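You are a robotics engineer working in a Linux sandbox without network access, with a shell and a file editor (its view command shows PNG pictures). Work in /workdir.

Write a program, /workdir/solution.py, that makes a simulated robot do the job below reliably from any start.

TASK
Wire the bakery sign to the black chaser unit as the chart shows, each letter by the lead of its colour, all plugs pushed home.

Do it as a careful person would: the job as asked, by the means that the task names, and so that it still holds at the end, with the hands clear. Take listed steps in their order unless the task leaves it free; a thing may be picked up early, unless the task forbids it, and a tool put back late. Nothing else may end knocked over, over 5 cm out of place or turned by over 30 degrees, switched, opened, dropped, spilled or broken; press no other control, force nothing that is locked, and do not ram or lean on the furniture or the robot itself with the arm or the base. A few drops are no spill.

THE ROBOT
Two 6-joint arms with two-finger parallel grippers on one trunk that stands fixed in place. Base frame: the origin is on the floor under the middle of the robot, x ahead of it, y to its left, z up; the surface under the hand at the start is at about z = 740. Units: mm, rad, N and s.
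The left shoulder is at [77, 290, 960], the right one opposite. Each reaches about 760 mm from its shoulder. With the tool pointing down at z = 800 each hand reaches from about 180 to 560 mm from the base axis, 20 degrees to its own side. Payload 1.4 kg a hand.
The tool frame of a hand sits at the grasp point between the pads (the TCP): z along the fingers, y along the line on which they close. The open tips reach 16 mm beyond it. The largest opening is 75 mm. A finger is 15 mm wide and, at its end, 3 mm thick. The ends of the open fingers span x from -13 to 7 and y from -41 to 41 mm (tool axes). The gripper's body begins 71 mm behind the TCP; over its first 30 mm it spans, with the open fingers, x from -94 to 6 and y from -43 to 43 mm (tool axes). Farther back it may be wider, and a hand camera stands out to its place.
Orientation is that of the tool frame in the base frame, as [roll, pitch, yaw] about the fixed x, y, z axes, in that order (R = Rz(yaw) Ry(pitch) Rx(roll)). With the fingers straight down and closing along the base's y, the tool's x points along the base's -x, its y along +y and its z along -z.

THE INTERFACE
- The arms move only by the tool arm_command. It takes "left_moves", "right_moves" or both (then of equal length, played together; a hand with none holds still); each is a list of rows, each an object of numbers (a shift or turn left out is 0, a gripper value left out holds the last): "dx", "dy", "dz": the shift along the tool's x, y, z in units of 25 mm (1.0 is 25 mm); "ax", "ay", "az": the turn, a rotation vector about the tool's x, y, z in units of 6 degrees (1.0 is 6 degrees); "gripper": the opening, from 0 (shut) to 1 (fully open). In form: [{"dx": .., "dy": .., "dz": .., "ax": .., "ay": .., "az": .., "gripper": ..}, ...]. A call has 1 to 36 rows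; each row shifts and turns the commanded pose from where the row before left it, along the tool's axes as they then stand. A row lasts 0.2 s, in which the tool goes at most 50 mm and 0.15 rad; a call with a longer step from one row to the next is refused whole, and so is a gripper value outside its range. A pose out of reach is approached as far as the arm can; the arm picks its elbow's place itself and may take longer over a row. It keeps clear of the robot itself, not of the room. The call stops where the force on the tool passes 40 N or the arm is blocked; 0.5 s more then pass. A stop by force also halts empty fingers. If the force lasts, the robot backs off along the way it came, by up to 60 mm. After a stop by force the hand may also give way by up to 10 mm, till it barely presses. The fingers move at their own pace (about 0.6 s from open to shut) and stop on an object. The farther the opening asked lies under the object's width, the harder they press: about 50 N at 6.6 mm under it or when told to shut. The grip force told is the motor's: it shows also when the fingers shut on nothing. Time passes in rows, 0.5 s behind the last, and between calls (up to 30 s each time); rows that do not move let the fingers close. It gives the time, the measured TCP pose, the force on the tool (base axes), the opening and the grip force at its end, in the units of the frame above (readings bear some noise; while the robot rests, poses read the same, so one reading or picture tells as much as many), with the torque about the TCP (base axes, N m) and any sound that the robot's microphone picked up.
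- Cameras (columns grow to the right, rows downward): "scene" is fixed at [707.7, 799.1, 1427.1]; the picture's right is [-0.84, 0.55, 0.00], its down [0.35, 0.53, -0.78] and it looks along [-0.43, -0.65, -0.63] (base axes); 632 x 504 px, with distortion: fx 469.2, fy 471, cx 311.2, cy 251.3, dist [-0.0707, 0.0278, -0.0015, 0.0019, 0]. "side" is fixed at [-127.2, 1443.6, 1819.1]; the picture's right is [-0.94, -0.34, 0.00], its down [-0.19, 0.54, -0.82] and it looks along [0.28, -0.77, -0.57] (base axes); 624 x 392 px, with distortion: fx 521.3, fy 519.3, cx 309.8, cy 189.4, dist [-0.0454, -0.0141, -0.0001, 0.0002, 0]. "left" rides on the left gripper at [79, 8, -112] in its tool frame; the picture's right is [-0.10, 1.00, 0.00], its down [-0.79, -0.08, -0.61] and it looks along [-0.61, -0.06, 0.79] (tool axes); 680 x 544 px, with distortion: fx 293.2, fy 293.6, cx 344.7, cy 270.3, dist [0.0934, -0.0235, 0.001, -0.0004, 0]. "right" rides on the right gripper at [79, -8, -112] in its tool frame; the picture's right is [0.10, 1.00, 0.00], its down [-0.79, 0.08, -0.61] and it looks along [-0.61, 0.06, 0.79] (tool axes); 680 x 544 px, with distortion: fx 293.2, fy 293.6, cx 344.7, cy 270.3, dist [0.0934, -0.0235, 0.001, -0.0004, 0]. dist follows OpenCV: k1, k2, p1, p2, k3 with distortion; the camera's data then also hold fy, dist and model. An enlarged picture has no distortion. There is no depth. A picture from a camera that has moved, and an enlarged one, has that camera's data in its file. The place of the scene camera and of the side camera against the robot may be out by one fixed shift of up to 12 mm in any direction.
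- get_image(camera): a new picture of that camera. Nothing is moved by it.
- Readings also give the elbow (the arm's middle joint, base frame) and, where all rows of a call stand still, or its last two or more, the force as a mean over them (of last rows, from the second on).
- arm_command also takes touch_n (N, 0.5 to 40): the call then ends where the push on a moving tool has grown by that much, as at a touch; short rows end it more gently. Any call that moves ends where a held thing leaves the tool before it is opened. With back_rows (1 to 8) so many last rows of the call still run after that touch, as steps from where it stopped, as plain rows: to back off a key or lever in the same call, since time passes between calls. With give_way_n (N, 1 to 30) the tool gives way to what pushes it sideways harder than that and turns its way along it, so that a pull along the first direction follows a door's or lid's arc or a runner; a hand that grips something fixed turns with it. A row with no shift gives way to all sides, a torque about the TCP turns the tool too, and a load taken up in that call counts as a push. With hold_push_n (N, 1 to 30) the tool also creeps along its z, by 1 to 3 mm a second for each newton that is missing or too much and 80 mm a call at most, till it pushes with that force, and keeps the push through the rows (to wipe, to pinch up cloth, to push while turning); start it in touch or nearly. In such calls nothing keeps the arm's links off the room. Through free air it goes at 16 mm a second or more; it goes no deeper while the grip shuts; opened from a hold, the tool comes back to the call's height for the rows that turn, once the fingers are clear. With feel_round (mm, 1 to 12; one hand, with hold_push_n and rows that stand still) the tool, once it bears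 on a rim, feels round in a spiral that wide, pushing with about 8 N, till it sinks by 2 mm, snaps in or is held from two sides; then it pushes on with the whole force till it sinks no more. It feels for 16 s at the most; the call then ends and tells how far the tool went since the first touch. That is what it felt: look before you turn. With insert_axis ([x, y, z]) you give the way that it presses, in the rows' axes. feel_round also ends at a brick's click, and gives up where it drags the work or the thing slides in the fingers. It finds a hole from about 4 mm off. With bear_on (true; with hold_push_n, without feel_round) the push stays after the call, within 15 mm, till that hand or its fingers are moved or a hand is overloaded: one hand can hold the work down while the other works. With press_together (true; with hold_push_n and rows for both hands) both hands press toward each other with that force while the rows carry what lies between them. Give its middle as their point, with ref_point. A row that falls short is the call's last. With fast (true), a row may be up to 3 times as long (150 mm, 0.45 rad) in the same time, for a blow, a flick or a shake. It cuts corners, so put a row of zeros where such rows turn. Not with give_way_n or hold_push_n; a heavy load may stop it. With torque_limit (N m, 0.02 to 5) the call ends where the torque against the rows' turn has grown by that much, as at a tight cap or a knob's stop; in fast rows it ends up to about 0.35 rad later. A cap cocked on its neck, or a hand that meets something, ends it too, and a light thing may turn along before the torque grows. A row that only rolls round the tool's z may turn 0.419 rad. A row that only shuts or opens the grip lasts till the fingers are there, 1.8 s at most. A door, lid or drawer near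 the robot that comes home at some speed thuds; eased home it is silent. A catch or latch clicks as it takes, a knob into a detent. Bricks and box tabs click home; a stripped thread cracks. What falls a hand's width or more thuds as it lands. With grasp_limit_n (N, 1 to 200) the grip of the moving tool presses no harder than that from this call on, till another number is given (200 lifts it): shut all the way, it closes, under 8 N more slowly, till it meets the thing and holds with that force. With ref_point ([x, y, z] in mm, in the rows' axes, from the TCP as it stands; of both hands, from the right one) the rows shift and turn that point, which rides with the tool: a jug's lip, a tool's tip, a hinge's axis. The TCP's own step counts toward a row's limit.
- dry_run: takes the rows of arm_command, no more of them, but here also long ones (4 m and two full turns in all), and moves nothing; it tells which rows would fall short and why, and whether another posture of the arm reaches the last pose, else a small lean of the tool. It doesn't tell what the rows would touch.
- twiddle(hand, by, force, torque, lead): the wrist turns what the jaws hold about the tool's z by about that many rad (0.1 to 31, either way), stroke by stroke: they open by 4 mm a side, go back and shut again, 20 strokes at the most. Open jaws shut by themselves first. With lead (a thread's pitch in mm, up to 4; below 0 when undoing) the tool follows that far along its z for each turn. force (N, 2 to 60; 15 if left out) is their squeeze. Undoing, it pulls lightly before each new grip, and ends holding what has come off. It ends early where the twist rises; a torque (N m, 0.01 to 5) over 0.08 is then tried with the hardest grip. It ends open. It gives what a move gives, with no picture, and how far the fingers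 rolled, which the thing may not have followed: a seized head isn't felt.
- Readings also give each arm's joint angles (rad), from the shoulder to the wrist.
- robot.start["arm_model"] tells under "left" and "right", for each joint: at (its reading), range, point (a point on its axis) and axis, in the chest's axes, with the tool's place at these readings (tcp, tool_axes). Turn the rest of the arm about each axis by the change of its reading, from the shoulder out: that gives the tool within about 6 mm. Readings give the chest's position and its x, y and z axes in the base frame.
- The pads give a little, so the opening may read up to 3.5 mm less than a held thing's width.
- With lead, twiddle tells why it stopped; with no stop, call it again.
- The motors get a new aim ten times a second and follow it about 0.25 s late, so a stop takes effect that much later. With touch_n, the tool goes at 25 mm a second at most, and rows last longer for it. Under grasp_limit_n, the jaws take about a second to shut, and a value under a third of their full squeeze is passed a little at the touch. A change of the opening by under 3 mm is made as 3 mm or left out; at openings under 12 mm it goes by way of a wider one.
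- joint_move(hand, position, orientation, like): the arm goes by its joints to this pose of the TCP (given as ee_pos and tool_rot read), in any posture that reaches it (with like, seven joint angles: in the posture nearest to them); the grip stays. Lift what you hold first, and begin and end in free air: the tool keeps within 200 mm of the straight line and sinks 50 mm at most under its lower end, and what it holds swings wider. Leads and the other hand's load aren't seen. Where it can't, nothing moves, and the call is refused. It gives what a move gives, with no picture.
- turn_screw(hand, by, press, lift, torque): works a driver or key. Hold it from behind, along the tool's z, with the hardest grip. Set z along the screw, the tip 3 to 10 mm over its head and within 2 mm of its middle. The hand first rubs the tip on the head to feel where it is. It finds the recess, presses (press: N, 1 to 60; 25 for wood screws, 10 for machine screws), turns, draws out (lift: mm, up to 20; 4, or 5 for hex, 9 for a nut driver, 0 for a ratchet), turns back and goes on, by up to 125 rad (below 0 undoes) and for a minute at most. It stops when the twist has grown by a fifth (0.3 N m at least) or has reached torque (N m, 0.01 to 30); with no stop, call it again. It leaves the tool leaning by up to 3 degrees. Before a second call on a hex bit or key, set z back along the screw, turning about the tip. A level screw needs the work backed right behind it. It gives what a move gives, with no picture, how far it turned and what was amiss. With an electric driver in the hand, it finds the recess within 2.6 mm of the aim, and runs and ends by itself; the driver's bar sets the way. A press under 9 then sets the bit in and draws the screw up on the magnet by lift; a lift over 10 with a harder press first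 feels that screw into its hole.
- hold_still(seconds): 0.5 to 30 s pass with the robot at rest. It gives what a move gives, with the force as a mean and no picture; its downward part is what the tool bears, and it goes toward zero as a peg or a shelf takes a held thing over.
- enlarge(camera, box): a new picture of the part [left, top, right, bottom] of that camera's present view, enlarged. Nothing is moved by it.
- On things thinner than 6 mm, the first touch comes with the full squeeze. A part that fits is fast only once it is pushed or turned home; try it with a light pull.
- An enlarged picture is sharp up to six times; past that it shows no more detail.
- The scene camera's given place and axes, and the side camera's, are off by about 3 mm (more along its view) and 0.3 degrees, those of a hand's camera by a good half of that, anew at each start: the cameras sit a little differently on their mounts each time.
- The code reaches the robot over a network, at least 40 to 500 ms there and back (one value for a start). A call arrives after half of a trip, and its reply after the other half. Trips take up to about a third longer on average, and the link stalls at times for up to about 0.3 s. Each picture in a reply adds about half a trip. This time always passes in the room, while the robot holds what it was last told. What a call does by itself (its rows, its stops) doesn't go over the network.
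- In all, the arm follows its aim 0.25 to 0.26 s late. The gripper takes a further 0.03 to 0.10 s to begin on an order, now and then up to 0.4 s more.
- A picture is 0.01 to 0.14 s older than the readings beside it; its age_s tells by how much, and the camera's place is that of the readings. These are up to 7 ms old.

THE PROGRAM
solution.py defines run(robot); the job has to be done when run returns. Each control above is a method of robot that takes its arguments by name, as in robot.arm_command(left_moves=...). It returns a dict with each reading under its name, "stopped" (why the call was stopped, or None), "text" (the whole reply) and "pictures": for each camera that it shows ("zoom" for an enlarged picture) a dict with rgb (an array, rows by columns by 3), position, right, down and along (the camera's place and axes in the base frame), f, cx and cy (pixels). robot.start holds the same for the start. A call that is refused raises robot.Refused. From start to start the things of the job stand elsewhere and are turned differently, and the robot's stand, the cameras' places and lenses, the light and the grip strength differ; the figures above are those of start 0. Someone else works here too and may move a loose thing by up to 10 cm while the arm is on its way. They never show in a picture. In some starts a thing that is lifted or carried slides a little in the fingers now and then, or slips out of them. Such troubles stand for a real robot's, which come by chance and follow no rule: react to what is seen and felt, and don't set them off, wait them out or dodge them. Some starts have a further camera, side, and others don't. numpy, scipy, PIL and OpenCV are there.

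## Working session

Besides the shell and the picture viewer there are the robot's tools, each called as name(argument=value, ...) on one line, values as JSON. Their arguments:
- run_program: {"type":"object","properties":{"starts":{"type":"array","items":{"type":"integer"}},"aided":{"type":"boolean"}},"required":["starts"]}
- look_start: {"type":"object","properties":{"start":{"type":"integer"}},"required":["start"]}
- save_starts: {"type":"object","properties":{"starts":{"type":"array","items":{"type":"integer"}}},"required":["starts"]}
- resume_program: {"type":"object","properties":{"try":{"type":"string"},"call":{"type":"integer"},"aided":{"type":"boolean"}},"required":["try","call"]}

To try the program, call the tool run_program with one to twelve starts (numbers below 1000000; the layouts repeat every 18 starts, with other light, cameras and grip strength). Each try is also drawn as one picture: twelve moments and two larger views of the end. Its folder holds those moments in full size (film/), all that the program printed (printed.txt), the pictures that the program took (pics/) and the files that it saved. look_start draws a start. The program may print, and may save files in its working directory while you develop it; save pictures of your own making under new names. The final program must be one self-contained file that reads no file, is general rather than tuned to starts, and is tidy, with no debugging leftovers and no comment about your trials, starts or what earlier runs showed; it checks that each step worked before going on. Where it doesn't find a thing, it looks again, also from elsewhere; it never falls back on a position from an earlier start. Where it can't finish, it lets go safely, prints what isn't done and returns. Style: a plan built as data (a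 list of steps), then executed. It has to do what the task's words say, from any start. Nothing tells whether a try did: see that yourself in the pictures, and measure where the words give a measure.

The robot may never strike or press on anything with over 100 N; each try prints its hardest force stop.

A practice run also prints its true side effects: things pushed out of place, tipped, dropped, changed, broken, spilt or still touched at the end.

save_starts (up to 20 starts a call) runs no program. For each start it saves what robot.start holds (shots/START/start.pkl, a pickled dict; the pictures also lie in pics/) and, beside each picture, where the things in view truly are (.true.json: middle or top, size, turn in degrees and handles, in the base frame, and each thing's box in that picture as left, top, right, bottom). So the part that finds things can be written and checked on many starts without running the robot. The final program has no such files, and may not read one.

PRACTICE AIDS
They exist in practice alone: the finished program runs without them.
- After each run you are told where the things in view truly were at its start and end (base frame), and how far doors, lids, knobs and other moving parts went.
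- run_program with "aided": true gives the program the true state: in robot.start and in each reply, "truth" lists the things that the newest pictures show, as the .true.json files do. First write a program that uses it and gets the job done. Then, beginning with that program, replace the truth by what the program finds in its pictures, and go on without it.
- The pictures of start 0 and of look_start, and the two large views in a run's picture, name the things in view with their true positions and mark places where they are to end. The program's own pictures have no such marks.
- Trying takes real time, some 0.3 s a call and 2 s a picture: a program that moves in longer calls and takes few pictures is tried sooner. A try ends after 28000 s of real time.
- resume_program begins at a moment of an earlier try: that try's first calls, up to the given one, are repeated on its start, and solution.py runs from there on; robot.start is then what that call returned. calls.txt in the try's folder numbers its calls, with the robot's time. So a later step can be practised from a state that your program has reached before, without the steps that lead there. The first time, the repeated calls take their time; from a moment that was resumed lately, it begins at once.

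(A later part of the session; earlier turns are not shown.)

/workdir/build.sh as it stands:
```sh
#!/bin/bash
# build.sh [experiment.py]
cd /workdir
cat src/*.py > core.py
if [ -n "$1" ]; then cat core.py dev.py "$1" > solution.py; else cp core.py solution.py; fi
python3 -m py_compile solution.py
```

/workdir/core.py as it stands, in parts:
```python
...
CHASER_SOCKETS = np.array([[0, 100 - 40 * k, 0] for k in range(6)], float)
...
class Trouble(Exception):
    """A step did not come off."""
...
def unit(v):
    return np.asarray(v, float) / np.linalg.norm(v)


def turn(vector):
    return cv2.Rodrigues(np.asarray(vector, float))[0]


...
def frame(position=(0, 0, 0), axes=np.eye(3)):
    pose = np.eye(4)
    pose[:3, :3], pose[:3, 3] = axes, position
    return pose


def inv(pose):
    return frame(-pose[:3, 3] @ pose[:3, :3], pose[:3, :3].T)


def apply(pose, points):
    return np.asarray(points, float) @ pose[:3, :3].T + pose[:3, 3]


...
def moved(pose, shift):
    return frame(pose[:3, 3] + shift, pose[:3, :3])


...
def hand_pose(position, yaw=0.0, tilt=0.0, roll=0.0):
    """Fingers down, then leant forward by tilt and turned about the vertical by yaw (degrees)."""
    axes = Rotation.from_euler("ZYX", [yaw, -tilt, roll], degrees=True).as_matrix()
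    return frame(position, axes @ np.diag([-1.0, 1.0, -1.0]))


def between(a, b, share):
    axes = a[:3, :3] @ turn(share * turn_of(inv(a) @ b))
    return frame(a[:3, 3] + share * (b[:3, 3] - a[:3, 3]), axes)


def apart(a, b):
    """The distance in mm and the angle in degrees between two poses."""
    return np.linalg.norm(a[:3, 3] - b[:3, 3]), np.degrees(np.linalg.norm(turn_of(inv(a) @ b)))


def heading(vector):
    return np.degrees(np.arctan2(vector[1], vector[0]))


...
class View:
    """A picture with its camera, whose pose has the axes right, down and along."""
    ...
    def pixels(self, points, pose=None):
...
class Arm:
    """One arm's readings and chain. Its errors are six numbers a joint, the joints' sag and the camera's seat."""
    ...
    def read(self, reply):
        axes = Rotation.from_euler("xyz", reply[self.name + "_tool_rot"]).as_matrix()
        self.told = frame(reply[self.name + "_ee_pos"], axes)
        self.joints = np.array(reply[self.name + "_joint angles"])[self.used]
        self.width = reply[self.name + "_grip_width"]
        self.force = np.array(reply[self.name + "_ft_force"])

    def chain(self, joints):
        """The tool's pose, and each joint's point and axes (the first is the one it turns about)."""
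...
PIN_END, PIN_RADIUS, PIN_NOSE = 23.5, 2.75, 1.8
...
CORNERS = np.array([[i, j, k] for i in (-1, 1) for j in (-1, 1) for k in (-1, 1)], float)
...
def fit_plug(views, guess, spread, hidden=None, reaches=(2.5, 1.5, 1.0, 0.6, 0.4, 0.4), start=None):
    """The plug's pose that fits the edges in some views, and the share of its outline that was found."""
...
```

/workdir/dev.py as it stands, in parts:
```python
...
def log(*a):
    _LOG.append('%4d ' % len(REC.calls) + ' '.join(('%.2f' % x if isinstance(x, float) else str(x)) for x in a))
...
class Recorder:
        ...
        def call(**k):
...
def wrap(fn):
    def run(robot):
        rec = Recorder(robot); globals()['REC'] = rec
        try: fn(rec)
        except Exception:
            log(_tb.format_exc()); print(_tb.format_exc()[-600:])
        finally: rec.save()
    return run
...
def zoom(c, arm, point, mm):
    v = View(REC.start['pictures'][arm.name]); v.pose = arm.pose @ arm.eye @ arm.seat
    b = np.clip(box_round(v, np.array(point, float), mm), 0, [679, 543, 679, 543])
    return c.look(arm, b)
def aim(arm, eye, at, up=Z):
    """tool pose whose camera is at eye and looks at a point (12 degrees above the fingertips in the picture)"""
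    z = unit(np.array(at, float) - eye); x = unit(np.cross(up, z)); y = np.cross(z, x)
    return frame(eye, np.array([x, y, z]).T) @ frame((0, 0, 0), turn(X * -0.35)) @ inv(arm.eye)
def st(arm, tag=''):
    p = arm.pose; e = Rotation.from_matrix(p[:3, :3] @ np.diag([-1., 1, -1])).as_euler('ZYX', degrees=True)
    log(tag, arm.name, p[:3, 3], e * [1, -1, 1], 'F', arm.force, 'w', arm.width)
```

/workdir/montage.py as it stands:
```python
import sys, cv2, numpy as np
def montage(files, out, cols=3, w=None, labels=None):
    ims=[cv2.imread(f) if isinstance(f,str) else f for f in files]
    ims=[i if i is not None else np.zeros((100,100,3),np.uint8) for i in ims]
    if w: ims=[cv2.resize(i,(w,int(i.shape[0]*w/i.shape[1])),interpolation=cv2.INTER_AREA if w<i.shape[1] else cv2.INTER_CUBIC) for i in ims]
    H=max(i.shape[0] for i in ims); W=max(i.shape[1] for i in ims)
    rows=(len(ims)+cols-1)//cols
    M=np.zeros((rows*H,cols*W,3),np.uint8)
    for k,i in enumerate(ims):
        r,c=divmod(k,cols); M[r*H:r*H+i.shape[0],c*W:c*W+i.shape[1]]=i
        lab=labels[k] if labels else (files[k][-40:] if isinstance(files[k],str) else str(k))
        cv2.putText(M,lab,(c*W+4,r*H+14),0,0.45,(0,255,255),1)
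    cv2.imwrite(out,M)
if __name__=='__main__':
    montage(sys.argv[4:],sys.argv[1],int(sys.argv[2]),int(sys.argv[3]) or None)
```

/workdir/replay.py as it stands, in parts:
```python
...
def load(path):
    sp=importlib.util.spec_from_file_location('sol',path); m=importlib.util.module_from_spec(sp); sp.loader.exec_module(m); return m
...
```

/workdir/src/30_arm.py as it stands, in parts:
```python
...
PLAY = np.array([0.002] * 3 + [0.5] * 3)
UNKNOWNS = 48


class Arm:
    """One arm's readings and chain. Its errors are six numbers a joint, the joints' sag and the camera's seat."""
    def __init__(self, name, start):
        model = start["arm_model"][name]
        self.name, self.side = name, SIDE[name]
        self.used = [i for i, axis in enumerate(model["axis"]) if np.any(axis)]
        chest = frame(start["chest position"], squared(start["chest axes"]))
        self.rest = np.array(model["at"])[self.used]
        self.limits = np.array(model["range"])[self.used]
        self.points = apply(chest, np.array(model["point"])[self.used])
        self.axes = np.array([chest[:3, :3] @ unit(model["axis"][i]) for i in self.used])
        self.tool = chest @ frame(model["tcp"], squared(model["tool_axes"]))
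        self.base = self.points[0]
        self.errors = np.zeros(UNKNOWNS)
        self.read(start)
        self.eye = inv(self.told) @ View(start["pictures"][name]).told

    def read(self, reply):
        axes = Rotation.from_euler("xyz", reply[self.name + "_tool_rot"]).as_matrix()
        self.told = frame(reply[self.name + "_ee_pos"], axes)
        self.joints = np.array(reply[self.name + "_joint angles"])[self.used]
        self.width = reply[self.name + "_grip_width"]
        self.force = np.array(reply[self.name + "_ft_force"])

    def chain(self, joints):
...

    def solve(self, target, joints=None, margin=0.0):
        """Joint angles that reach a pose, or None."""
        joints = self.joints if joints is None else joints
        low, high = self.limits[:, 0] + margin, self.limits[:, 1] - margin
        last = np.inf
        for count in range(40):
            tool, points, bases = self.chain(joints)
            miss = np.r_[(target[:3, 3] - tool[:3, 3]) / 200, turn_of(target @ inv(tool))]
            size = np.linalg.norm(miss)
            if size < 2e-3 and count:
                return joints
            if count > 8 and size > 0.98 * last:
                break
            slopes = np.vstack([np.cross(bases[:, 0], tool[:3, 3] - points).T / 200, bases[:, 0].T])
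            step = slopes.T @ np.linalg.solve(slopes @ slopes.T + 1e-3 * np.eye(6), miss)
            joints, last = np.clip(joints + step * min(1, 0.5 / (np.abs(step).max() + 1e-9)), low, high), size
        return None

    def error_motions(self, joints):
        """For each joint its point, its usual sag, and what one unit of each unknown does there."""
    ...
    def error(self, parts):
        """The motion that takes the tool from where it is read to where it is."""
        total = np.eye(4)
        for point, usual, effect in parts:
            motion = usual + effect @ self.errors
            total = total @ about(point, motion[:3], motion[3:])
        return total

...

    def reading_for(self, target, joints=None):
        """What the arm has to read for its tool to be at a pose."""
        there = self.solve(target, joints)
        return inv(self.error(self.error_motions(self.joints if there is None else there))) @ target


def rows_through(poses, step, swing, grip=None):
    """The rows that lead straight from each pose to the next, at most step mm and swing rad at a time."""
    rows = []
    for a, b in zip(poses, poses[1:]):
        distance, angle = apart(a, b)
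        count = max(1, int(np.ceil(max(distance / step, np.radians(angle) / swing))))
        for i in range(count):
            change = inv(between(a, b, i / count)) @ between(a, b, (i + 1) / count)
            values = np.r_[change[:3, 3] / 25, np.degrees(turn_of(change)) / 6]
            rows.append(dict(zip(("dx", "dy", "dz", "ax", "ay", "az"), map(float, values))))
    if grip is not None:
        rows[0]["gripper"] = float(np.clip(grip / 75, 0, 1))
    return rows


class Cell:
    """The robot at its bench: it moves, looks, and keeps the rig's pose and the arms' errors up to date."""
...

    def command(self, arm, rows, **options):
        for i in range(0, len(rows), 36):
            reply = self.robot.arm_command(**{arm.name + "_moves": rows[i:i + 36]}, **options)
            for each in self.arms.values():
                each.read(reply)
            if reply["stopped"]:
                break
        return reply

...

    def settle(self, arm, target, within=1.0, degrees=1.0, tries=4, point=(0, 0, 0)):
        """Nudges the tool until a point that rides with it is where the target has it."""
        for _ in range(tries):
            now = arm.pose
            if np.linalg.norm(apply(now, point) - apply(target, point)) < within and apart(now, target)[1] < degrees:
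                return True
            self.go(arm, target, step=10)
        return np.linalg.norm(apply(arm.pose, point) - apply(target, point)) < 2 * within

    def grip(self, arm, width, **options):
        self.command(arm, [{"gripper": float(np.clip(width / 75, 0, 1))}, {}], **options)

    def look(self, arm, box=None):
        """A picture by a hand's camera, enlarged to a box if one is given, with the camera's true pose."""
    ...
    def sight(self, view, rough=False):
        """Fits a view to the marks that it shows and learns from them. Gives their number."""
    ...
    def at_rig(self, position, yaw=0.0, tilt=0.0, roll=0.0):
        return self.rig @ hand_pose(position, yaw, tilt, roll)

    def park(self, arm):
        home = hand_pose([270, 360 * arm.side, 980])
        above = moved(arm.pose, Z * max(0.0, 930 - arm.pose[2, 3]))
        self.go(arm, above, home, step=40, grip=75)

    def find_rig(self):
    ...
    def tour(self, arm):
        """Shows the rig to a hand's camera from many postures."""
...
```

run_program(starts=[0,4])

```text
start 0: the program ran to its end; ended at 40 s after 38 calls; force stops 0; side effects: none; picture: runs/010_start0/film.png
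truly, at the start (base frame, mm): green jumper lead middle [465.0, -312.0, 743.0]; green barrel plug middle [313.0, -290.0, 746.0], turned -98.0 degrees; green barrel plug middle [616.0, -333.0, 746.0], turned -98.0 degrees; red jumper lead middle [444.0, 435.0, 743.0]; red barrel plug middle [296.0, 472.0, 746.0], turned -104.0 degrees; red barrel plug middle [593.0, 399.0, 746.0], turned -104.0 degrees; yellow jumper lead middle [346.0, -350.0, 743.0]; yellow barrel plug middle [193.0, -341.0, 746.0], turned -93.0 degrees; yellow barrel plug middle [499.0, -359.0, 746.0], turned -93.0 degrees; blue jumper lead middle [483.0, 293.0, 743.0]; blue barrel plug middle [330.0, 286.0, 746.0], turned -87.0 degrees; blue barrel plug middle [636.0, 302.0, 746.0], turned -87.0 degrees; white jumper lead middle [355.0, 350.0, 743.0]; white barrel plug middle [202.0, 345.0, 746.0], turned -88.0 degrees; white barrel plug middle [508.0, 356.0, 746.0], turned -88.0 degrees; orange jumper lead middle [431.0, -240.0, 743.0]
truly, at the end (base frame, mm): green jumper lead middle [465.0, -312.0, 743.0]; green barrel plug middle [313.0, -290.0, 746.0], turned -98.0 degrees; green barrel plug middle [616.0, -333.0, 746.0], turned -98.0 degrees; red jumper lead middle [444.0, 435.0, 743.0]; red barrel plug middle [296.0, 472.0, 746.0], turned -104.0 degrees; red barrel plug middle [593.0, 399.0, 746.0], turned -104.0 degrees; yellow jumper lead middle [346.0, -350.0, 743.0]; yellow barrel plug middle [193.0, -341.0, 746.0], turned -93.0 degrees; yellow barrel plug middle [499.0, -359.0, 746.0], turned -93.0 degrees; blue jumper lead middle [483.0, 293.0, 743.0]; blue barrel plug middle [330.0, 286.0, 746.0], turned -87.0 degrees; blue barrel plug middle [636.0, 302.0, 746.0], turned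 -87.0 degrees; white jumper lead middle [355.0, 350.0, 743.0]; white barrel plug middle [202.0, 345.0, 746.0], turned -88.0 degrees; white barrel plug middle [508.0, 356.0, 746.0], turned -88.0 degrees; orange jumper lead middle [431.0, -240.0, 743.0]

start 4: the program ran to its end; ended at 53 s after 38 calls; force stops 0; side effects: none; picture: runs/010_start4/film.png
truly, at the start (base frame, mm): green jumper lead middle [456.0, -256.0, 743.0]; green barrel plug middle [305.0, -241.0, 746.0], turned -89.0 degrees; green barrel plug middle [597.0, -309.0, 753.0], turned -121.0 degrees; red jumper lead middle [551.0, 431.0, 743.0]; red barrel plug middle [400.0, 404.0, 746.0], turned -80.0 degrees; red barrel plug middle [701.0, 461.0, 746.0], turned -79.0 degrees; yellow jumper lead middle [476.0, -326.0, 743.0]; yellow barrel plug middle [323.0, -326.0, 746.0], turned -90.0 degrees; yellow barrel plug middle [629.0, -324.0, 746.0], turned -90.0 degrees; blue jumper lead middle [552.0, 335.0, 743.0]; blue barrel plug middle [407.0, 287.0, 746.0], turned -71.0 degrees; blue barrel plug middle [697.0, 385.0, 746.0], turned -71.0 degrees; white jumper lead middle [452.0, 396.0, 743.0]; white barrel plug middle [299.0, 396.0, 746.0], turned -93.0 degrees; white barrel plug middle [605.0, 404.0, 746.0], turned -89.0 degrees; orange jumper lead middle [553.0, -220.0, 743.0]
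truly, at the end (base frame, mm): green jumper lead middle [456.0, -256.0, 743.0]; green barrel plug middle [305.0, -241.0, 746.0], turned -89.0 degrees; green barrel plug middle [597.0, -309.0, 753.0], turned -121.0 degrees; red jumper lead middle [551.0, 431.0, 743.0]; red barrel plug middle [400.0, 404.0, 746.0], turned -80.0 degrees; red barrel plug middle [701.0, 461.0, 746.0], turned -79.0 degrees; yellow jumper lead middle [476.0, -326.0, 743.0]; yellow barrel plug middle [323.0, -326.0, 746.0], turned -90.0 degrees; yellow barrel plug middle [629.0, -324.0, 746.0], turned -90.0 degrees; blue jumper lead middle [552.0, 335.0, 743.0]; blue barrel plug middle [407.0, 287.0, 746.0], turned -71.0 degrees; blue barrel plug middle [697.0, 385.0, 746.0], turned -71.0 degrees; white jumper lead middle [452.0, 396.0, 743.0]; white barrel plug middle [299.0, 396.0, 746.0], turned -93.0 degrees; white barrel plug middle [605.0, 404.0, 746.0], turned -89.0 degrees; orange jumper lead middle [553.0, -220.0, 743.0]
```

```bash
cd /workdir && for s in 0 4; do cat runs/010_start$s/log.txt | sed 's/  */ /g' | awk -F'[][]' '{print $1, "[" $4 "]"}'; done
```

```text
 2 left -1.50  [ 0.55 -1.33 -1.27 0.42 0.05 0.62]
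 3 left 0.00  [ 0.77 -0.07 -0.82 1.5 0.45 1.07]
 4 left -0.25  [ 0.69 -0.48 -1.04 1.12 0.4 0.98]
 5 left -0.50  [ 0.6 -0.63 -1.28 0.95 0.22 0.72]
 6 left -0.75  [ 0.54 -0.83 -1.49 0.75 0.13 0.54]
 7 left -1.00  [ 0.32 -1.09 -1.62 0.73 -0.19 0.22]
 8 left -1.25  [ 0.32 -1.15 -1.92 0.85 -0.19 0.53]
 9 left -1.50  [ 0.42 -1.09 -1.7 0.57 -0.17 0.37]
 10 left -1.50  [ 0.37 -1.11 -1.69 0.57 -0.29 0.33]
 11 left -1.75  [ 0.44 -1.02 -1.65 0.47 -0.31 0.54]
 12 left -1.25  [ 0.79 -0.56 -1.09 1.02 0.18 1.02]
 13 left -1.00  [ 0.89 -0.28 -0.94 1.37 0.35 1.18]
 14 left -0.75  [ 0.87 -0.17 -0.72 1.03 0.53 0.95]
 15 left -0.50  [ 0.63 -0.1 -0.59 1.22 0.4 0.99]
 16 left -0.25  [ 0.77 -0.07 -0.83 1.39 0.52 0.98]
 17 left 0.00  [ 0.72 0.08 -0.9 1.44 0.53 0.91]
 18 left -1.50  [ 0.19 -1.38 -1.13 0.32 -0.01 0.04]
 19 left 0.00  [ 0.76 -0.16 -0.63 1.19 0.57 0.87]
 21 right -1.50  [ 0.08 -1.23 0.23 0.1 -0.37 0.08]
 22 right 0.00  [ 0.64 -0.16 1.18 1.01 0.13 0.51]
 23 right -0.25  [ 0.47 -0.49 1.05 0.52 0.04 0.24]
 24 right -0.50  [ 0.29 -0.72 0.9 0.16 -0.17 0.06]
 25 right -0.75  [ 0.2 -0.84 0.44 0.29 -0.4 0.08]
 26 right -1.00  [ 0.05 -1.04 0.48 0.15 -0.46 0.07]
 27 right -1.25  [-0.04 -1.35 0.61 -0.05 -0.65 -0.09]
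 28 right -1.50  [-0.09 -1.44 0.56 0. -0.52 0.03]
 29 right -1.50  [ 0.05 -1.37 0.44 0.14 -0.41 0.06]
 30 right -1.75  [-0.2 -1.56 0.39 -0.11 -0.81 -0.2 ]
 31 right -1.25  [ 0.33 -1.08 0.46 0.63 -0.16 0.35]
 32 right -1.00  [ 0.35 -0.83 0.7 0.58 0.02 0.5 ]
 33 right -0.75  [ 0.51 -0.55 0.87 0.46 0.19 0.43]
 34 right -0.50  [ 0.65 -0.4 1.1 0.4 0.39 0.67]
 35 right -0.25  [ 0.58 -0.2 1.26 0.57 0.16 0.42]
 36 right 0.00  [0.68 0.09 1.11 0.87 0.29 0.78]
 37 right -1.50  [ 0.03 -1.41 0.41 -0.31 -0.66 -0.02]
 38 right 0.00  [ 0.72 -0.03 1.13 0.75 0.36 0.69]
 2 left -1.50  [ 0. -1.51 -0.72 -0.04 -0.7 0.29]
 3 left 0.00  [ 0.48 -0.49 0.44 0.8 0.34 0.95]
 4 left -0.25  [ 0.33 -0.73 0.07 0.55 0.13 0.8 ]
 5 left -0.50  [ 0.17 -1. -0.11 0.25 -0.07 0.52]
 6 left -0.75  [ 0.06 -1.3 -0.32 0.13 -0.36 0.19]
 7 left -1.00  [ 0.08 -1.51 -0.52 0.03 -0.21 0.43]
 8 left -1.25  [-0.1 -1.63 -0.46 -0.04 -0.66 0.06]
 9 left -1.50  [-0.05 -1.59 -0.64 0.22 -0.61 0.36]
 10 left -1.50  [-0.03 -1.59 -0.65 0.22 -0.61 0.38]
 11 left -1.75  [ 0.07 -1.52 -0.89 -0.01 -0.52 0.17]
 12 left -1.25  [ 0.16 -1.13 -0.34 0.51 -0.22 0.71]
 13 left -1.00  [ 0.36 -0.84 -0.27 0.84 0.04 0.97]
 14 left -0.75  [ 0.38 -0.61 -0.07 0.9 0.08 0.8 ]
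 15 left -0.50  [ 0.47 -0.39 -0.02 1.08 0.28 1.06]
 16 left -0.25  [ 0.61 -0.3 0.05 1.05 0.31 1.11]
 17 left 0.00  [ 0.37 -0.31 0.1 0.88 0.16 1.12]
 18 left -1.50  [ 0.25 -1.45 -0.81 -0.01 -0.41 0.53]
 19 left 0.00  [ 0.56 -0.35 0.08 0.89 0.27 1.09]
 21 right -1.50  [ 0.01 -1.28 -0.38 -0.35 -0.31 0.46]
 22 right 0.00  [ 0.41 -0.11 0.46 0.4 0.21 0.78]
 23 right -0.25  [ 0.28 -0.41 0.22 -0.09 0.09 0.6 ]
 24 right -0.50  [ 0.13 -0.67 0.12 -0.42 -0.18 0.35]
 25 right -0.75  [-0. -0.9 0.23 -0.7 -0.48 0.1 ]
 26 right -1.00  [-0.08 -1.19 0.55 -0.98 -0.54 0.21]
 27 right -1.25  [ 0.01 -1.29 0.12 -0.65 -0.42 0.52]
 28 right -1.50  [-0.13 -1.56 -0.02 -0.64 -0.66 0.26]
 29 right -1.50  [-0.12 -1.58 0.04 -0.67 -0.66 0.27]
 30 right -1.75  [-0. -1.68 0.09 -0.63 -0.49 0.48]
 31 right -1.25  [ 0.26 -1.23 0.58 0.04 -0.04 0.94]
 32 right -1.00  [ 0.35 -0.96 0.49 0.27 0. 0.72]
 33 right -0.75  [ 0.42 -0.77 0.56 -0.02 0.25 0.96]
 34 right -0.50  [ 0.48 -0.62 0.89 -0.06 0.34 0.81]
 35 right -0.25  [ 0.7 -0.44 0.73 0.14 0.63 1.05]
 36 right 0.00  [ 0.43 -0.12 0.39 0.58 0.15 0.92]
 37 right -1.50  [ 0.17 -1.48 -0.17 -0.3 -0.01 0.42]
 38 right 0.00  [ 0.5 -0.18 0.7 0.28 0.43 0.96]
```

```bash
cd /workdir && cat > a4.py <<'EOF'
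import pickle, numpy as np, replay
np.set_printoptions(precision=2,suppress=True,linewidth=200)
m=replay.load('core.py')
for f in ('009_start0','010_start4'):
    d=pickle.load(open('runs/%s/rec.pkl'%f,'rb')); arms={n:m.Arm(n,d['start']) for n in m.SIDE}; E=[]
    for n,k,r in d['calls']:
        if n=='arm_command':
            for a in arms.values(): a.read(r); E.append(m.apart(a.chain(a.joints)[0],a.told))
    print(np.percentile(E,[10,50,90,100],axis=0).T)
a=arms['left']; print(a.points,a.axes,a.limits,a.rest,a.tool,sep='\n')
import json,glob
for s in range(18):
    t={}
    for f in glob.glob('shots/%d/pics/*.true.json'%s)+glob.glob('shots/%d/*.true.json'%s):
        j=json.load(open(f)); j=j if isinstance(j,list) else j.get('things',j)
        for o in j:
            if 'plug' in o['name']: t[(o['name'][0],tuple(np.round(o['centre'][:2]).astype(int)))]=o
    print(s,' '.join('%s%d,%d'%(k[0],*k[1]) for k in sorted(t)))
EOF
python3 a4.py
```

```text
[[0.13 0.26 0.59 1.06]
 [0.04 0.08 0.14 0.21]]
[[0.23 0.33 0.62 0.96]
 [0.05 0.09 0.13 0.2 ]]
[[  60.06  299.99  919.2 ]
 [  78.16  291.58  960.1 ]
 [ 101.96  280.48 1222.8 ]
 [ 327.54  175.73 1264.6 ]
 [ 363.83  158.93 1190.9 ]
 [ 328.34  175.73 1155.3 ]]
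[[ 0.    0.   -1.  ]
 [ 0.42  0.91  0.  ]
 [ 0.42  0.91  0.  ]
 [ 0.42  0.91  0.  ]
 [ 0.91 -0.42  0.01]
 [-0.01 -0.01  1.  ]]
[[-2.58  3.02]
 [-1.54  2.06]
 [ 0.03  3.05]
 [-1.54  1.54]
 [ 0.03  3.11]
 [-2.06  2.06]]
[0.43 0.1  1.54 1.49 1.58 0.43]
[[  -1.      0.      0.01  285.54]
 [   0.      1.      0.01  176.54]
 [  -0.01    0.01   -1.   1023.9 ]
 [   0.      0.      0.      1.  ]]
0 b330,286 b636,302 g313,-290 g616,-333 r296,472 r593,399 w202,345 w508,356 y193,-341 y499,-359
1 b274,332 b581,335 g281,-315 g588,-309 r360,414 r666,427 w252,420 w555,378 y280,-350 y586,-372
2 b421,363 b722,421 g444,-186 g751,-194 r381,493 r687,509 w305,412 w583,534 y333,-273 y637,-311
3 b337,333 b640,332 g412,-218 g705,-297 r413,304 r708,367 w298,463 w596,391 y292,-339 y598,-357
4 b407,287 b697,385 g305,-241 g597,-309 r400,404 r701,461 w299,396 w605,404 y323,-326 y629,-324
5 b366,292 b671,285 g307,-357 g613,-357 r344,250 r621,379 w290,317 w595,304 y275,-418 y581,-402
6 b212,374 b518,396 g304,-192 g609,-197 r287,352 r590,398 w255,432 w561,441 y318,-311 y625,-299
7 b250,236 b556,241 g388,-387 g690,-354 r257,357 r562,329 w350,296 w641,200 y280,-426 y584,-471
8 b268,299 b574,298 g354,-290 g655,-345 r355,343 r653,291 w249,247 w538,346 y244,-357 y550,-373
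9 b245,280 b552,272 g405,-251 g697,-337 r343,376 r638,297 w252,361 w559,357 y299,-257 y591,-348
10 b366,331 b672,326 g359,-210 g662,-219 r323,434 r627,478 w295,395 w601,367 y388,-336 y693,-366
11 b245,235 b538,326 g208,-288 g511,-321 r296,399 r602,426 w190,382 w497,372 y322,-346 y610,-251
12 b321,276 b624,318 g388,-282 g693,-309 r427,382 r728,338 w318,466 w592,332 y321,-368 y626,-342
13 b322,320 b625,368 g404,-150 g706,-204 r353,485 r659,468 w323,414 w630,406 y346,-315 y652,-290
14 b246,423 b552,424 g366,-190 g672,-212 r303,525 r609,517 w385,497 w687,446 y243,-264 y549,-246
15 b343,228 b649,204 g255,-385 g561,-397 r336,310 r639,272 w241,383 w534,296 y265,-422 y570,-453
16 b387,382 b692,407 g442,-253 g737,-168 r306,525 r613,517 w317,441 w623,458 y382,-298 y688,-319
17 b267,375 b573,369 g388,-281 g674,-180 r346,457 r637,552 w251,509 w551,443 y371,-315 y665,-226
```

```bash
cd /workdir && cp -r src src_v1 && python3 - <<'EOF'
import re
s=open('src/30_arm.py').read()
s=s.replace('''UNKNOWNS = 48
''','''UNKNOWNS = 48
STIFFNESS = np.array([80, 80, 80, 10, 10, 10.0])
SLACK = np.radians([0.25, 0.55, 0.35, 0.4, 0.38, 0.3])
''')
s=s.replace('''        self.read(start)
        self.eye =''','''        self.read(start)
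        self.aim, self.bias = self.joints, np.zeros(6)
        self.eye =''')
s=s.replace('''        self.joints = np.array(reply[self.name + "_joint angles"])[self.used]
''','''        self.joints = np.array(reply[self.name + "_joint angles"])[self.used]
        finer = self.solve(self.told, margin=-0.1)
        self.joints = self.joints if finer is None else finer
''')
s=s.replace('''    def solve(self, target, joints=None, margin=0.0):''','''    def slopes(self, joints, point=(0, 0, 0)):
        """How a point of the tool moves (mm) and the tool turns with each joint."""
        tool, points, bases = self.chain(joints)
        return np.vstack([np.cross(bases[:, 0], apply(tool, point) - points).T, bases[:, 0].T])

    def solve(self, target, joints=None, margin=0.0):''')
s=s.replace("if size < 2e-3 and count:","if size < 2e-4:")
a=s.index('    def reading_for'); b=s.index('def rows_through')
s=s[:a]+'''    def joints_for(self, target, joints=None):
        """What the joints have to read for the tool to be at a pose, or None."""
        joints = self.joints if joints is None else joints
        for _ in range(3):
            last, joints = joints, self.solve(inv(self.error(self.error_motions(joints))) @ target, joints)
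            if joints is None or np.abs(joints - last).max() < 0.01:
                break
        return joints


'''+s[b:]
a=s.index('    def command(self'); b=s.index('    def settle')
s=s[:a]+'''    def command(self, arm, rows, aim=None, **options):
        """Runs rows that end at the joint angles aim, and tells whether they did."""
        for i in range(0, len(rows), 36):
            self.reply = self.robot.arm_command(**{arm.name + "_moves": rows[i:i + 36]}, **options)
            for each in self.arms.values():
                each.read(self.reply)
            if self.reply["stopped"] or "out of reach" in self.reply["text"]:
                arm.aim = arm.joints
                return False
        arm.aim = arm.aim if aim is None else aim
        return True

    def go(self, arm, *targets, step=30, swing=0.12, grip=None, push=None, point=(0, 0, 0), **options):
        """Moves the tool through poses in one call. The command leads each joint by its slack, and by what
        it will yield to a push (N, at a point of the tool)."""
        joints, lead, aims = arm.joints, arm.aim - arm.joints, [arm.aim]
        way = np.zeros(6)
        for target in targets:
            last, joints = joints, arm.joints_for(target, joints)
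            if joints is None:
                raise Trouble("a pose is out of the %s arm's reach" % arm.name)
            change = joints - last
            if np.abs(change).max() > 0.2:
                before = arm.solve(between(arm.chain(joints)[0], arm.chain(last)[0], 0.2), joints)
                change = change if before is None else joints - before
            way = np.where(np.abs(change) > 0.0012, np.sign(change), way)
            lead = np.where(way != 0, arm.bias + way * SLACK, np.clip(lead, arm.bias - SLACK, arm.bias + SLACK))
            yielding = 0 if push is None else arm.slopes(joints, point)[:3].T @ push / 1000 / STIFFNESS
            aims.append(np.clip(joints + lead + yielding, arm.limits[:, 0], arm.limits[:, 1]))
        rows = rows_through([arm.chain(aim)[0] for aim in aims], step, swing, grip)
        done = self.command(arm, rows, aims[-1], **options)
        if done and push is None:
            arm.bias = arm.bias + 0.7 * np.abs(way) * np.clip(joints - arm.joints, -0.03, 0.03)
        return done

'''+s[b:]
open('src/30_arm.py','w').write(s)
EOF
cat >> dev.py <<'EOF'
def zoomplug(c, arm, pose, pad=7):
    v = View(REC.start['pictures'][arm.name]); v.pose = arm.pose @ arm.eye @ arm.seat
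    uv = v.pixels(apply(pose, CORNERS * [23.5 + pad, 6.5 + pad, 6.5 + pad]))
    return c.look(arm, np.clip(np.r_[uv.min(0), uv.max(0)], 0, [679, 543, 679, 543]))
def held(x, z, g):
    g = np.radians(g); a = np.array([np.sin(g), 0, np.cos(g)]); return frame([x, 0, z], np.array([a, Y, np.cross(a, Y)]).T)
def in_hand(c, arm, H, spread=(.02, .2, .03, 3, 1, 3)):
    T = arm.pose; v = zoomplug(c, arm, T @ H)
    def hidden(P): q = apply(inv(T), P); return (q[:, 0] < 7) & (q[:, 2] < 17) & (np.abs(q[:, 1]) > 5)
    pose, q = fit_plug([v], T @ H, np.array(spread), hidden, reaches=(4, 2.5, 1.5, 1, .6, .4, .4)); H = inv(T) @ pose
    log('in hand', H[:3, 3], float(np.degrees(np.arctan2(H[0, 0], H[2, 0]))), float(np.degrees(H[1, 0])), float(q), v.rgb.shape); return H
def begin(robot):
    c = Cell(robot)
    for a in c.arms.values(): c.park(a)
    first = c.find_rig()
    for a in [first] + [a for a in c.arms.values() if a is not first]:
        c.tour(a); c.park(a)
    return c, c.arms['left'], c.arms['right']
EOF
cat > e7.py <<'EOF'
def main(robot):
    c, L, R = begin(robot)
    log('rig', c.rig[:3, 3])
    P = frame([316, 290.5, 746.5], turn(Z * np.radians(184)))
    H = held(3, 11, 90)
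    def G(P): return hand_pose(P[:3, 3], heading(P[:3, 0]) + 180) @ frame(-H[:3, 3])
    c.go(L, moved(G(P), Z * 25), grip=32)
    v = zoomplug(c, L, P); P, q = fit_plug([v], P, np.array([.01, .01, .1, 4, 4, .5]), reaches=(5, 3, 2, 1, .6, .4)); log(P[:3, 3], float(q), v.rgb.shape)
    c.go(L, moved(G(P), Z * 6), step=8); log(apart(L.pose, moved(G(P), Z * 6))); c.settle(L, G(P)); log(apart(L.pose, G(P)))
    c.grip(L, 0, grasp_limit_n=20); st(L, 'shut')
    c.go(L, moved(G(P), Z * 60), step=15); H = in_hand(c, L, H)
    hold = np.array([-3, 0, 11.])
    def at(x, z, t): return c.at_rig([x, 112, z], 0, t) @ frame(-hold)
    def where(tag): st(L, tag); log('   hold', apply(inv(c.rig) @ L.pose, hold), 'lag', np.degrees(L.aim - L.joints - L.bias), c.reply['left_grasp_force'])
    c.go(L, hand_pose([300, 250, 880], 0, 20), at(75, 50, 45), step=20); c.go(L, at(68, -2, 45), step=15, grasp_limit_n=2); where('before wall')
    c.go(L, at(54, 2, 40), at(51, 5, 25), at(49, 6, 5), step=4, swing=0.06, push=-X * 1.5, point=hold); where('pivot')
    H = in_hand(c, L, held(-1, 17.5, 25), (.02, .3, .03, 3, 1, 3))
    c.go(L, at(49, 6, 0), step=4, swing=0.06, push=-X * 2, point=hold); where('pivot')
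    c.grip(L, 0, grasp_limit_n=200); where('hard')
    c.go(L, at(56, 10, 2), at(56, 70, 10), step=10); H = in_hand(c, L, H)
    robot.get_image(camera='scene')
    S = c.rig @ frame(CHASER_SOCKETS[3], np.array([-Z, Y, X]).T)
    def T(gap): return S @ frame([-PIN_END - gap, 0, 0]) @ inv(H)
    def tip(): return apply(inv(c.rig) @ L.pose @ H, [PIN_END, 0, 0]) - CHASER_SOCKETS[3]
    c.go(L, T(40), T(15), step=15); log('tip', tip()); log('marks', c.sight(c.look(L))); H = in_hand(c, L, H); log('tip', tip())
    for i in range(4): c.go(L, T(4), step=6); log('tip', tip())
    in_hand(c, L, H); c.look(L)
    c.go(R, aim(R, apply(c.rig, [10, -260, 70]), apply(c.rig, [0, -20, 20]))); zoom(c, R, S[:3, 3] + Z * 20, 45)
run = wrap(main)
EOF
./build.sh e7.py
```

```text
(no output)
```

run_program(starts=[0], aided=true)

```text
start 0: the program ran to its end; ended at 78 s after 65 calls; force stops 0; side effects: bakery blue a is still touched; picture: runs/011_start0/film.png
truly, at the start (base frame, mm): green jumper lead middle [465.0, -312.0, 743.0]; green barrel plug middle [313.0, -290.0, 746.0], turned -98.0 degrees; green barrel plug middle [616.0, -333.0, 746.0], turned -98.0 degrees; red jumper lead middle [444.0, 435.0, 743.0]; red barrel plug middle [296.0, 472.0, 746.0], turned -104.0 degrees; red barrel plug middle [593.0, 399.0, 746.0], turned -104.0 degrees; yellow jumper lead middle [346.0, -350.0, 743.0]; yellow barrel plug middle [193.0, -341.0, 746.0], turned -93.0 degrees; yellow barrel plug middle [499.0, -359.0, 746.0], turned -93.0 degrees; blue jumper lead middle [483.0, 293.0, 743.0]; blue barrel plug middle [330.0, 286.0, 746.0], turned -87.0 degrees; blue barrel plug middle [636.0, 302.0, 746.0], turned -87.0 degrees; white jumper lead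 middle [355.0, 350.0, 743.0]; white barrel plug middle [202.0, 345.0, 746.0], turned -88.0 degrees; white barrel plug middle [508.0, 356.0, 746.0], turned -88.0 degrees; orange jumper lead middle [431.0, -240.0, 743.0]
truly, at the end (base frame, mm): green jumper lead middle [465.0, -312.0, 743.0]; green barrel plug middle [313.0, -290.0, 746.0], turned -98.0 degrees; green barrel plug middle [616.0, -333.0, 746.0], turned -98.0 degrees; red jumper lead middle [444.0, 435.0, 743.0]; red barrel plug middle [296.0, 472.0, 746.0], turned -104.0 degrees; red barrel plug middle [593.0, 399.0, 746.0], turned -104.0 degrees; yellow jumper lead middle [346.0, -350.0, 743.0]; yellow barrel plug middle [193.0, -341.0, 746.0], turned -93.0 degrees; yellow barrel plug middle [499.0, -359.0, 746.0], turned -93.0 degrees; blue jumper lead middle [365.0, 89.0, 825.0]; blue barrel plug middle [272.0, 22.0, 830.0], turned -90.0 degrees; blue barrel plug middle [428.0, 202.0, 752.0], turned -22.0 degrees; white jumper lead middle [355.0, 350.0, 743.0]; white barrel plug middle [202.0, 345.0, 746.0], turned -88.0 degrees; white barrel plug middle [508.0, 356.0, 746.0], turned -88.0 degrees; orange jumper lead middle [431.0, -240.0, 743.0]
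```

```bash
cd /workdir && cat runs/011_start0/log.txt | sed 's/  */ /g'; P=runs/011_start0/pics; python3 montage.py v/m.png 5 340 $(ls $P/*.png | tail -10)
```

```text
 38 rig [272.1 45.2 775.8]
 40 [315. 289.9 746.3] 0.93 (545, 680, 3)
 41 (np.float64(1.9166895564071897), np.float64(0.15475759659212449))
 42 (np.float64(0.30441673793251744), np.float64(0.29190390950967815))
 43 shut left [318.2 289.7 756.7] [ 4.1 0. -0.3] F [-1.1 -1.8 1.4] w 12.20
 45 in hand [ 1.7 -0.5 12.8] 96.51 1.62 0.85 (545, 680, 3)
 47 before wall left [327.2 159. 781.4] [ 1. 45.2 0. ] F [ 2.2 -0.2 4.1] w 12.20
 47 hold [ 67.1 112.7 -0. ] lag [ 0.2 0.8 0.3 -0.5 0.3 0.1] 17.20
 48 [left hand out of reach, approached as far as the arm can: row 5 (row 5: the arm would meet the robot's body; short by 4.0 mm and 0.017 rad)]
 48 pivot left [322.1 157.6 786.2] [ 1. 42.4 0.2] F [ 3.8 0.1 -3.6] w 12.20
 48 hold [ 61.6 111.5 4.3] lag [-0.2 0.2 0.1 -0.1 -0.2 -0. ] 17.50
 49 in hand [-2.7 0.1 19. ] 27.32 -1.00 0.42 (545, 680, 3)
 50 pivot left [328.9 153.5 792. ] [ 0.6 4.6 -0.4] F [-1.6 1.8 1.8] w 13.00
 50 hold [ 62.6 107.1 5.5] lag [-0.7 1.9 -1. 7.5 -3. -0.4] 5.40
 51 hard left [328.9 153.7 792. ] [ 0.6 4.5 -0.6] F [0.9 0.4 1.1] w 11.90
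 51 hold [ 62.6 107.3 5.5] lag [-0.5 1.8 -0.9 7.4 -2.8 -0.3] 49.60
 53 in hand [-0.7 -0. 15.1] 42.43 -1.40 0.65 (545, 680, 3)
 55 [left hand out of reach, approached as far as the arm can: row 12 (row 12: the arm would meet the robot's body; short by 8.0 mm and 0.0 rad)]
 55 tip [-6.7 2. 31.2]
 56 marks 4
 57 in hand [-0.4 -0.1 14. ] 40.28 0.18 0.28 (545, 680, 3)
 57 tip [-6.6 3.1 32.1]
 58 [left hand out of reach, approached as far as the arm can: row 1 (row 1: the arm would meet the robot's body; short by 5.0 mm and 0.0 rad)]
 58 tip [-6.5 3.1 32.1]
 59 [left hand out of reach, approached as far as the arm can: row 1 (row 1: the arm would meet the robot's body; short by 5.0 mm and 0.0 rad)]
 59 tip [-6.5 2.9 32.1]
 60 [left hand out of reach, approached as far as the arm can: row 1 (row 1: the arm would meet the robot's body; short by 6.0 mm and 0.0 rad)]
 60 tip [-6.5 2.8 32.1]
 61 [left hand out of reach, approached as far as the arm can: row 1 (row 1: the arm would meet the robot's body; short by 6.0 mm and 0.0 rad)]
 61 tip [-6.5 2.8 32.1]
 62 in hand [-0.2 -0.2 13.8] 37.52 -0.46 0.31 (545, 680, 3)
```

View /workdir/v/m.png

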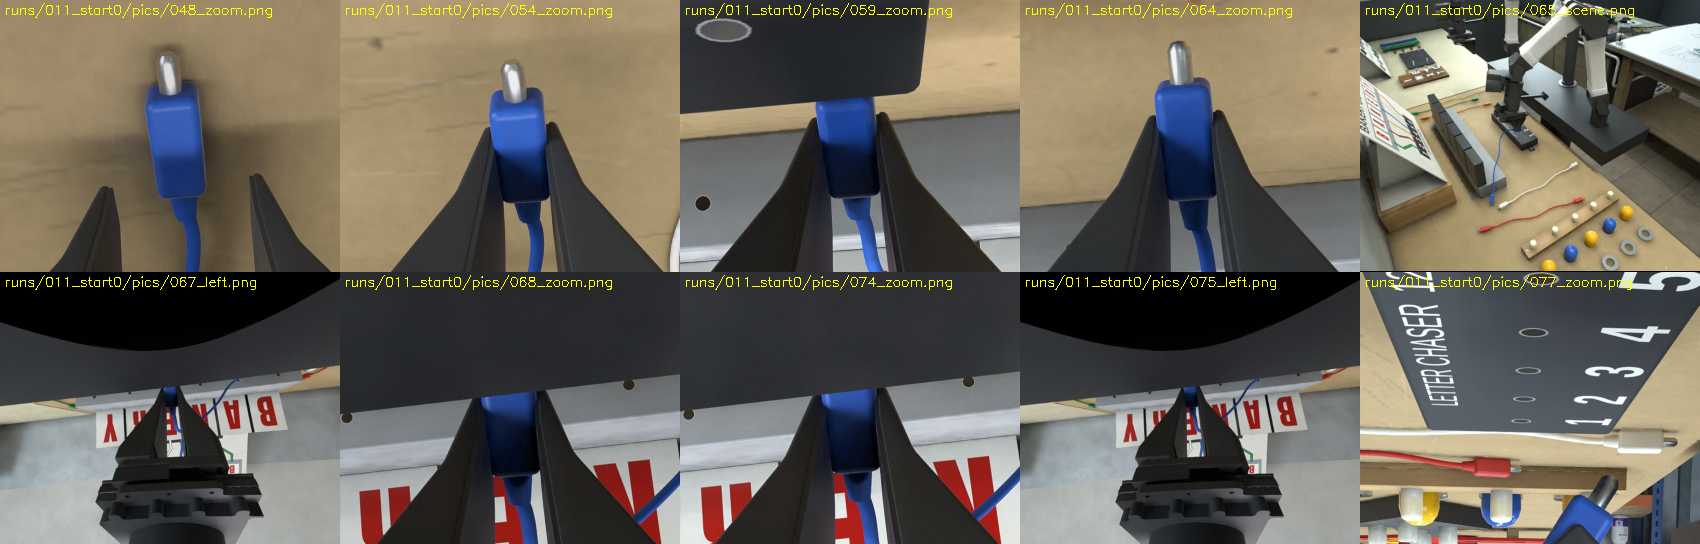

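```bash
cd /workdir && cat > e8.py <<'EOF'
import re
def main(robot):
    c = Cell(robot)
    for a in c.arms.values(): c.park(a)
    first = c.find_rig(); log('rig', c.rig[:3, 3], float(heading(c.rig[:3, 0]))); print(c.rig[:3, 3], heading(c.rig[:3, 0]))
    c.park(first); L = c.arms['left']
    def probe(a, b):
        rows = rows_through([L.chain(L.aim)[0], hand_pose([400, a[1, 3], 980], 0, 20), a], 4000, 3) + rows_through([a, b], 10, 3)
        t = robot.dry_run(left_moves=rows)['text']; m = re.search(r'row (\d+): ([^;]*); short by ([\d.]+)', t)
        if not m: return t[:60]
        k = int(m.group(1)) - 2; p = between(a, b, k / (len(rows) - 2))[:3, 3] - unit(b[:3, 3] - a[:3, 3]) * float(m.group(3))
        return (k, p, m.group(2)[-12:])
    for tilt in (0, 15, 30, 45):
        for z in (750, 780, 810, 840, 870, 900):
            log(tilt, z, probe(hand_pose([420, 50, z], 0, tilt), hand_pose([150, 50, z], 0, tilt)))
    for y in (200, 300, 400, 500):
        for tilt, z in ((0, 757), (20, 757), (20, 800)):
            log(y, tilt, z, probe(hand_pose([420, y, z], 0, tilt), hand_pose([150, y, z], 0, tilt)))
    for x in (200, 230):
        log('down', x, probe(hand_pose([x, 100, 950], 0, 0), hand_pose([x, 100, 740], 0, 0)))
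    log('side', probe(hand_pose([400, 100, 800], -90, 0), hand_pose([120, 100, 800], -90, 0)))
run = wrap(main)
EOF
./build.sh e8.py; cat > a5.py <<'EOF'
import pickle, numpy as np, replay
np.set_printoptions(precision=0,suppress=True,linewidth=200)
m=replay.load('core.py')
for s in range(18):
    d=pickle.load(open('shots/%d/start.pkl'%s,'rb')); out=[]
    for cam in ('left','right'):
        v=m.View(d['pictures'][cam]); r=m.find_rig(v,m.frame([340,0,776]))
        out.append(None if r is None else (r[:2,3],round(m.heading(r[:3,0]))))
    print(s,out,list(d['pictures']))
EOF
python3 a5.py
```

```text
0 [(array([289.,  22.]), 3), (array([283.,  25.]), 1)] ['scene', 'right', 'left', 'side']
1 [None, None] ['scene', 'right', 'left', 'side']
2 [None, None] ['scene', 'right', 'left', 'side']
3 [None, (array([383.,  51.]), 0)] ['scene', 'right', 'left', 'side']
4 [(array([393.,  99.]), 3), (array([381.,  99.]), 0)] ['scene', 'right', 'left', 'side']
5 [(array([331., -13.]), 3), (array([328., -19.]), 1)] ['scene', 'right', 'left', 'side']
6 [(array([288.,  70.]), 1), (array([288., 102.]), 1)] ['scene', 'right', 'left', 'side']
7 [None, (array([336., -72.]), 2)] ['scene', 'right', 'left', 'side']
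8 [(array([343.,  18.]), 6), None] ['scene', 'right', 'left', 'side']
9 [None, None] ['scene', 'right', 'left', 'side']
10 [None, None] ['scene', 'right', 'left', 'side']
11 [(array([286.,  41.]), 4), None] ['scene', 'right', 'left', 'side']
12 [(array([398.,  38.]), 4), (array([390.,  37.]), -1)] ['scene', 'right', 'left', 'side']
13 [None, (array([374.,  90.]), 1)] ['scene', 'right', 'left', 'side']
14 [None, (array([338., 119.]), -3)] ['scene', 'right', 'left', 'side']
15 [None, (array([321., -57.]), 0)] ['scene', 'right', 'left', 'side']
16 [None, None] ['scene', 'right', 'left', 'side']
17 [(array([343.,  81.]), 5), None] ['scene', 'right', 'left', 'side']
```

run_program(starts=[0], aided=true)

```text
start 0: the program ran to its end; ended at 12 s after 44 calls; force stops 0; side effects: none; picture: runs/012_start0/film.png
truly, at the start (base frame, mm): green jumper lead middle [465.0, -312.0, 743.0]; green barrel plug middle [313.0, -290.0, 746.0], turned -98.0 degrees; green barrel plug middle [616.0, -333.0, 746.0], turned -98.0 degrees; red jumper lead middle [444.0, 435.0, 743.0]; red barrel plug middle [296.0, 472.0, 746.0], turned -104.0 degrees; red barrel plug middle [593.0, 399.0, 746.0], turned -104.0 degrees; yellow jumper lead middle [346.0, -350.0, 743.0]; yellow barrel plug middle [193.0, -341.0, 746.0], turned -93.0 degrees; yellow barrel plug middle [499.0, -359.0, 746.0], turned -93.0 degrees; blue jumper lead middle [483.0, 293.0, 743.0]; blue barrel plug middle [330.0, 286.0, 746.0], turned -87.0 degrees; blue barrel plug middle [636.0, 302.0, 746.0], turned -87.0 degrees; white jumper lead middle [355.0, 350.0, 743.0]; white barrel plug middle [202.0, 345.0, 746.0], turned -88.0 degrees; white barrel plug middle [508.0, 356.0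, 746.0], turned -88.0 degrees; orange jumper lead middle [431.0, -240.0, 743.0]
truly, at the end (base frame, mm): green jumper lead middle [465.0, -312.0, 743.0]; green barrel plug middle [313.0, -290.0, 746.0], turned -98.0 degrees; green barrel plug middle [616.0, -333.0, 746.0], turned -98.0 degrees; red jumper lead middle [444.0, 435.0, 743.0]; red barrel plug middle [296.0, 472.0, 746.0], turned -104.0 degrees; red barrel plug middle [593.0, 399.0, 746.0], turned -104.0 degrees; yellow jumper lead middle [346.0, -350.0, 743.0]; yellow barrel plug middle [193.0, -341.0, 746.0], turned -93.0 degrees; yellow barrel plug middle [499.0, -359.0, 746.0], turned -93.0 degrees; blue jumper lead middle [483.0, 293.0, 743.0]; blue barrel plug middle [330.0, 286.0, 746.0], turned -87.0 degrees; blue barrel plug middle [636.0, 302.0, 746.0], turned -87.0 degrees; white jumper lead middle [355.0, 350.0, 743.0]; white barrel plug middle [202.0, 345.0, 746.0], turned -88.0 degrees; white barrel plug middle [508.0, 356.0, 746.0], turned -88.0 degrees; orange jumper lead middle [431.0, -240.0, 743.0]
[266.7  36.9 776. ] 2.4536311010674288
```

```bash
cd /workdir && cat runs/012_start0/log.txt | sed 's/  */ /g'; cat > a6.py <<'EOF'
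import re, numpy as np, replay
m=replay.load('core.py'); np.set_printoptions(precision=0,suppress=True)
for l in open('runs/012_start0/log.txt'):
    t=l.split(); g=re.search(r'array\(\[([^\]]*)\]',l)
    if g and t[1].isdigit() and int(t[1])<100:
        p=[float(x) for x in g.group(1).split(',')]; T=m.hand_pose(p,0,int(t[1])); print(t[1],p,'cam',m.apply(T,[86,8,-118]))
EOF
python3 a6.py
```

```text
 4 rig [266.7 36.9 776. ] 2.45
 6 0 750 (17, array([254., 50., 750.]), "robot's body")
 7 0 780 (26, array([171., 50., 780.]), "robot's body")
 8 0 810 (26, array([171., 50., 810.]), "robot's body")
 9 0 840 (26, array([172., 50., 840.]), "robot's body")
 10 0 870 (26, array([172., 50., 870.]), "robot's body")
 11 0 900 every row is in reach
 12 15 750 (13, array([295., 50., 750.]), "robot's body")
 13 15 780 (16, array([265., 50., 780.]), "robot's body")
 14 15 810 (24, array([185., 50., 810.]), "robot's body")
 15 15 840 (25, array([177., 50., 840.]), "robot's body")
 16 15 870 (26, array([169., 50., 870.]), "robot's body")
 17 15 900 every row is in reach
 18 30 750 (11, array([314., 50., 750.]), "robot's body")
 19 30 780 (11, array([314., 50., 780.]), "robot's body")
 20 30 810 (13, array([296., 50., 810.]), "robot's body")
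 21 30 840 (25, array([183., 50., 840.]), "robot's body")
 22 30 870 (26, array([166., 50., 870.]), "robot's body")
 23 30 900 every row is in reach
 24 45 750 (13, array([302., 50., 750.]), "robot's body")
 25 45 780 (10, array([324., 50., 780.]), "robot's body")
 26 45 810 (10, array([324., 50., 810.]), "robot's body")
 27 45 840 (10, array([324., 50., 840.]), "robot's body")
 28 45 870 (27, array([162., 50., 870.]), "robot's body")
 29 45 900 every row is in reach
 30 200 0 757 (23, array([194., 200., 757.]), "robot's body")
 31 200 20 757 (13, array([302., 200., 757.]), "robot's body")
 32 200 20 800 (20, array([229., 200., 800.]), "robot's body")
 33 300 0 757 (22, array([205., 300., 757.]), "robot's body")
 34 300 20 757 (13, array([303., 300., 757.]), "robot's body")
 35 300 20 800 (19, array([242., 300., 800.]), "robot's body")
 36 400 0 757 (25, array([177., 400., 757.]), "robot's body")
 37 400 20 757 (13, array([303., 400., 757.]), "robot's body")
 38 400 20 800 (22, array([206., 400., 800.]), "robot's body")
 39 500 0 757 every row is in reach
 40 500 20 757 every row is in reach
 41 500 20 800 every row is in reach
 42 down 200 (20, array([200., 100., 754.]), "robot's body")
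 43 down 230 (20, array([230., 100., 754.]), "robot's body")
 44 side (18, array([228., 100., 800.]), "robot's body")
0 [254.0, 50.0, 750.0] cam [168.  58. 868.]
0 [171.0, 50.0, 780.0] cam [ 85.  58. 898.]
0 [171.0, 50.0, 810.0] cam [ 85.  58. 928.]
0 [172.0, 50.0, 840.0] cam [ 86.  58. 958.]
0 [172.0, 50.0, 870.0] cam [ 86.  58. 988.]
15 [295.0, 50.0, 750.0] cam [181.  58. 842.]
15 [265.0, 50.0, 780.0] cam [151.  58. 872.]
15 [185.0, 50.0, 810.0] cam [ 71.  58. 902.]
15 [177.0, 50.0, 840.0] cam [ 63.  58. 932.]
15 [169.0, 50.0, 870.0] cam [ 55.  58. 962.]
30 [314.0, 50.0, 750.0] cam [181.  58. 809.]
30 [314.0, 50.0, 780.0] cam [181.  58. 839.]
30 [296.0, 50.0, 810.0] cam [163.  58. 869.]
30 [183.0, 50.0, 840.0] cam [ 50.  58. 899.]
30 [166.0, 50.0, 870.0] cam [ 33.  58. 929.]
45 [302.0, 50.0, 750.0] cam [158.  58. 773.]
45 [324.0, 50.0, 780.0] cam [180.  58. 803.]
45 [324.0, 50.0, 810.0] cam [180.  58. 833.]
45 [324.0, 50.0, 840.0] cam [180.  58. 863.]
45 [162.0, 50.0, 870.0] cam [ 18.  58. 893.]
```

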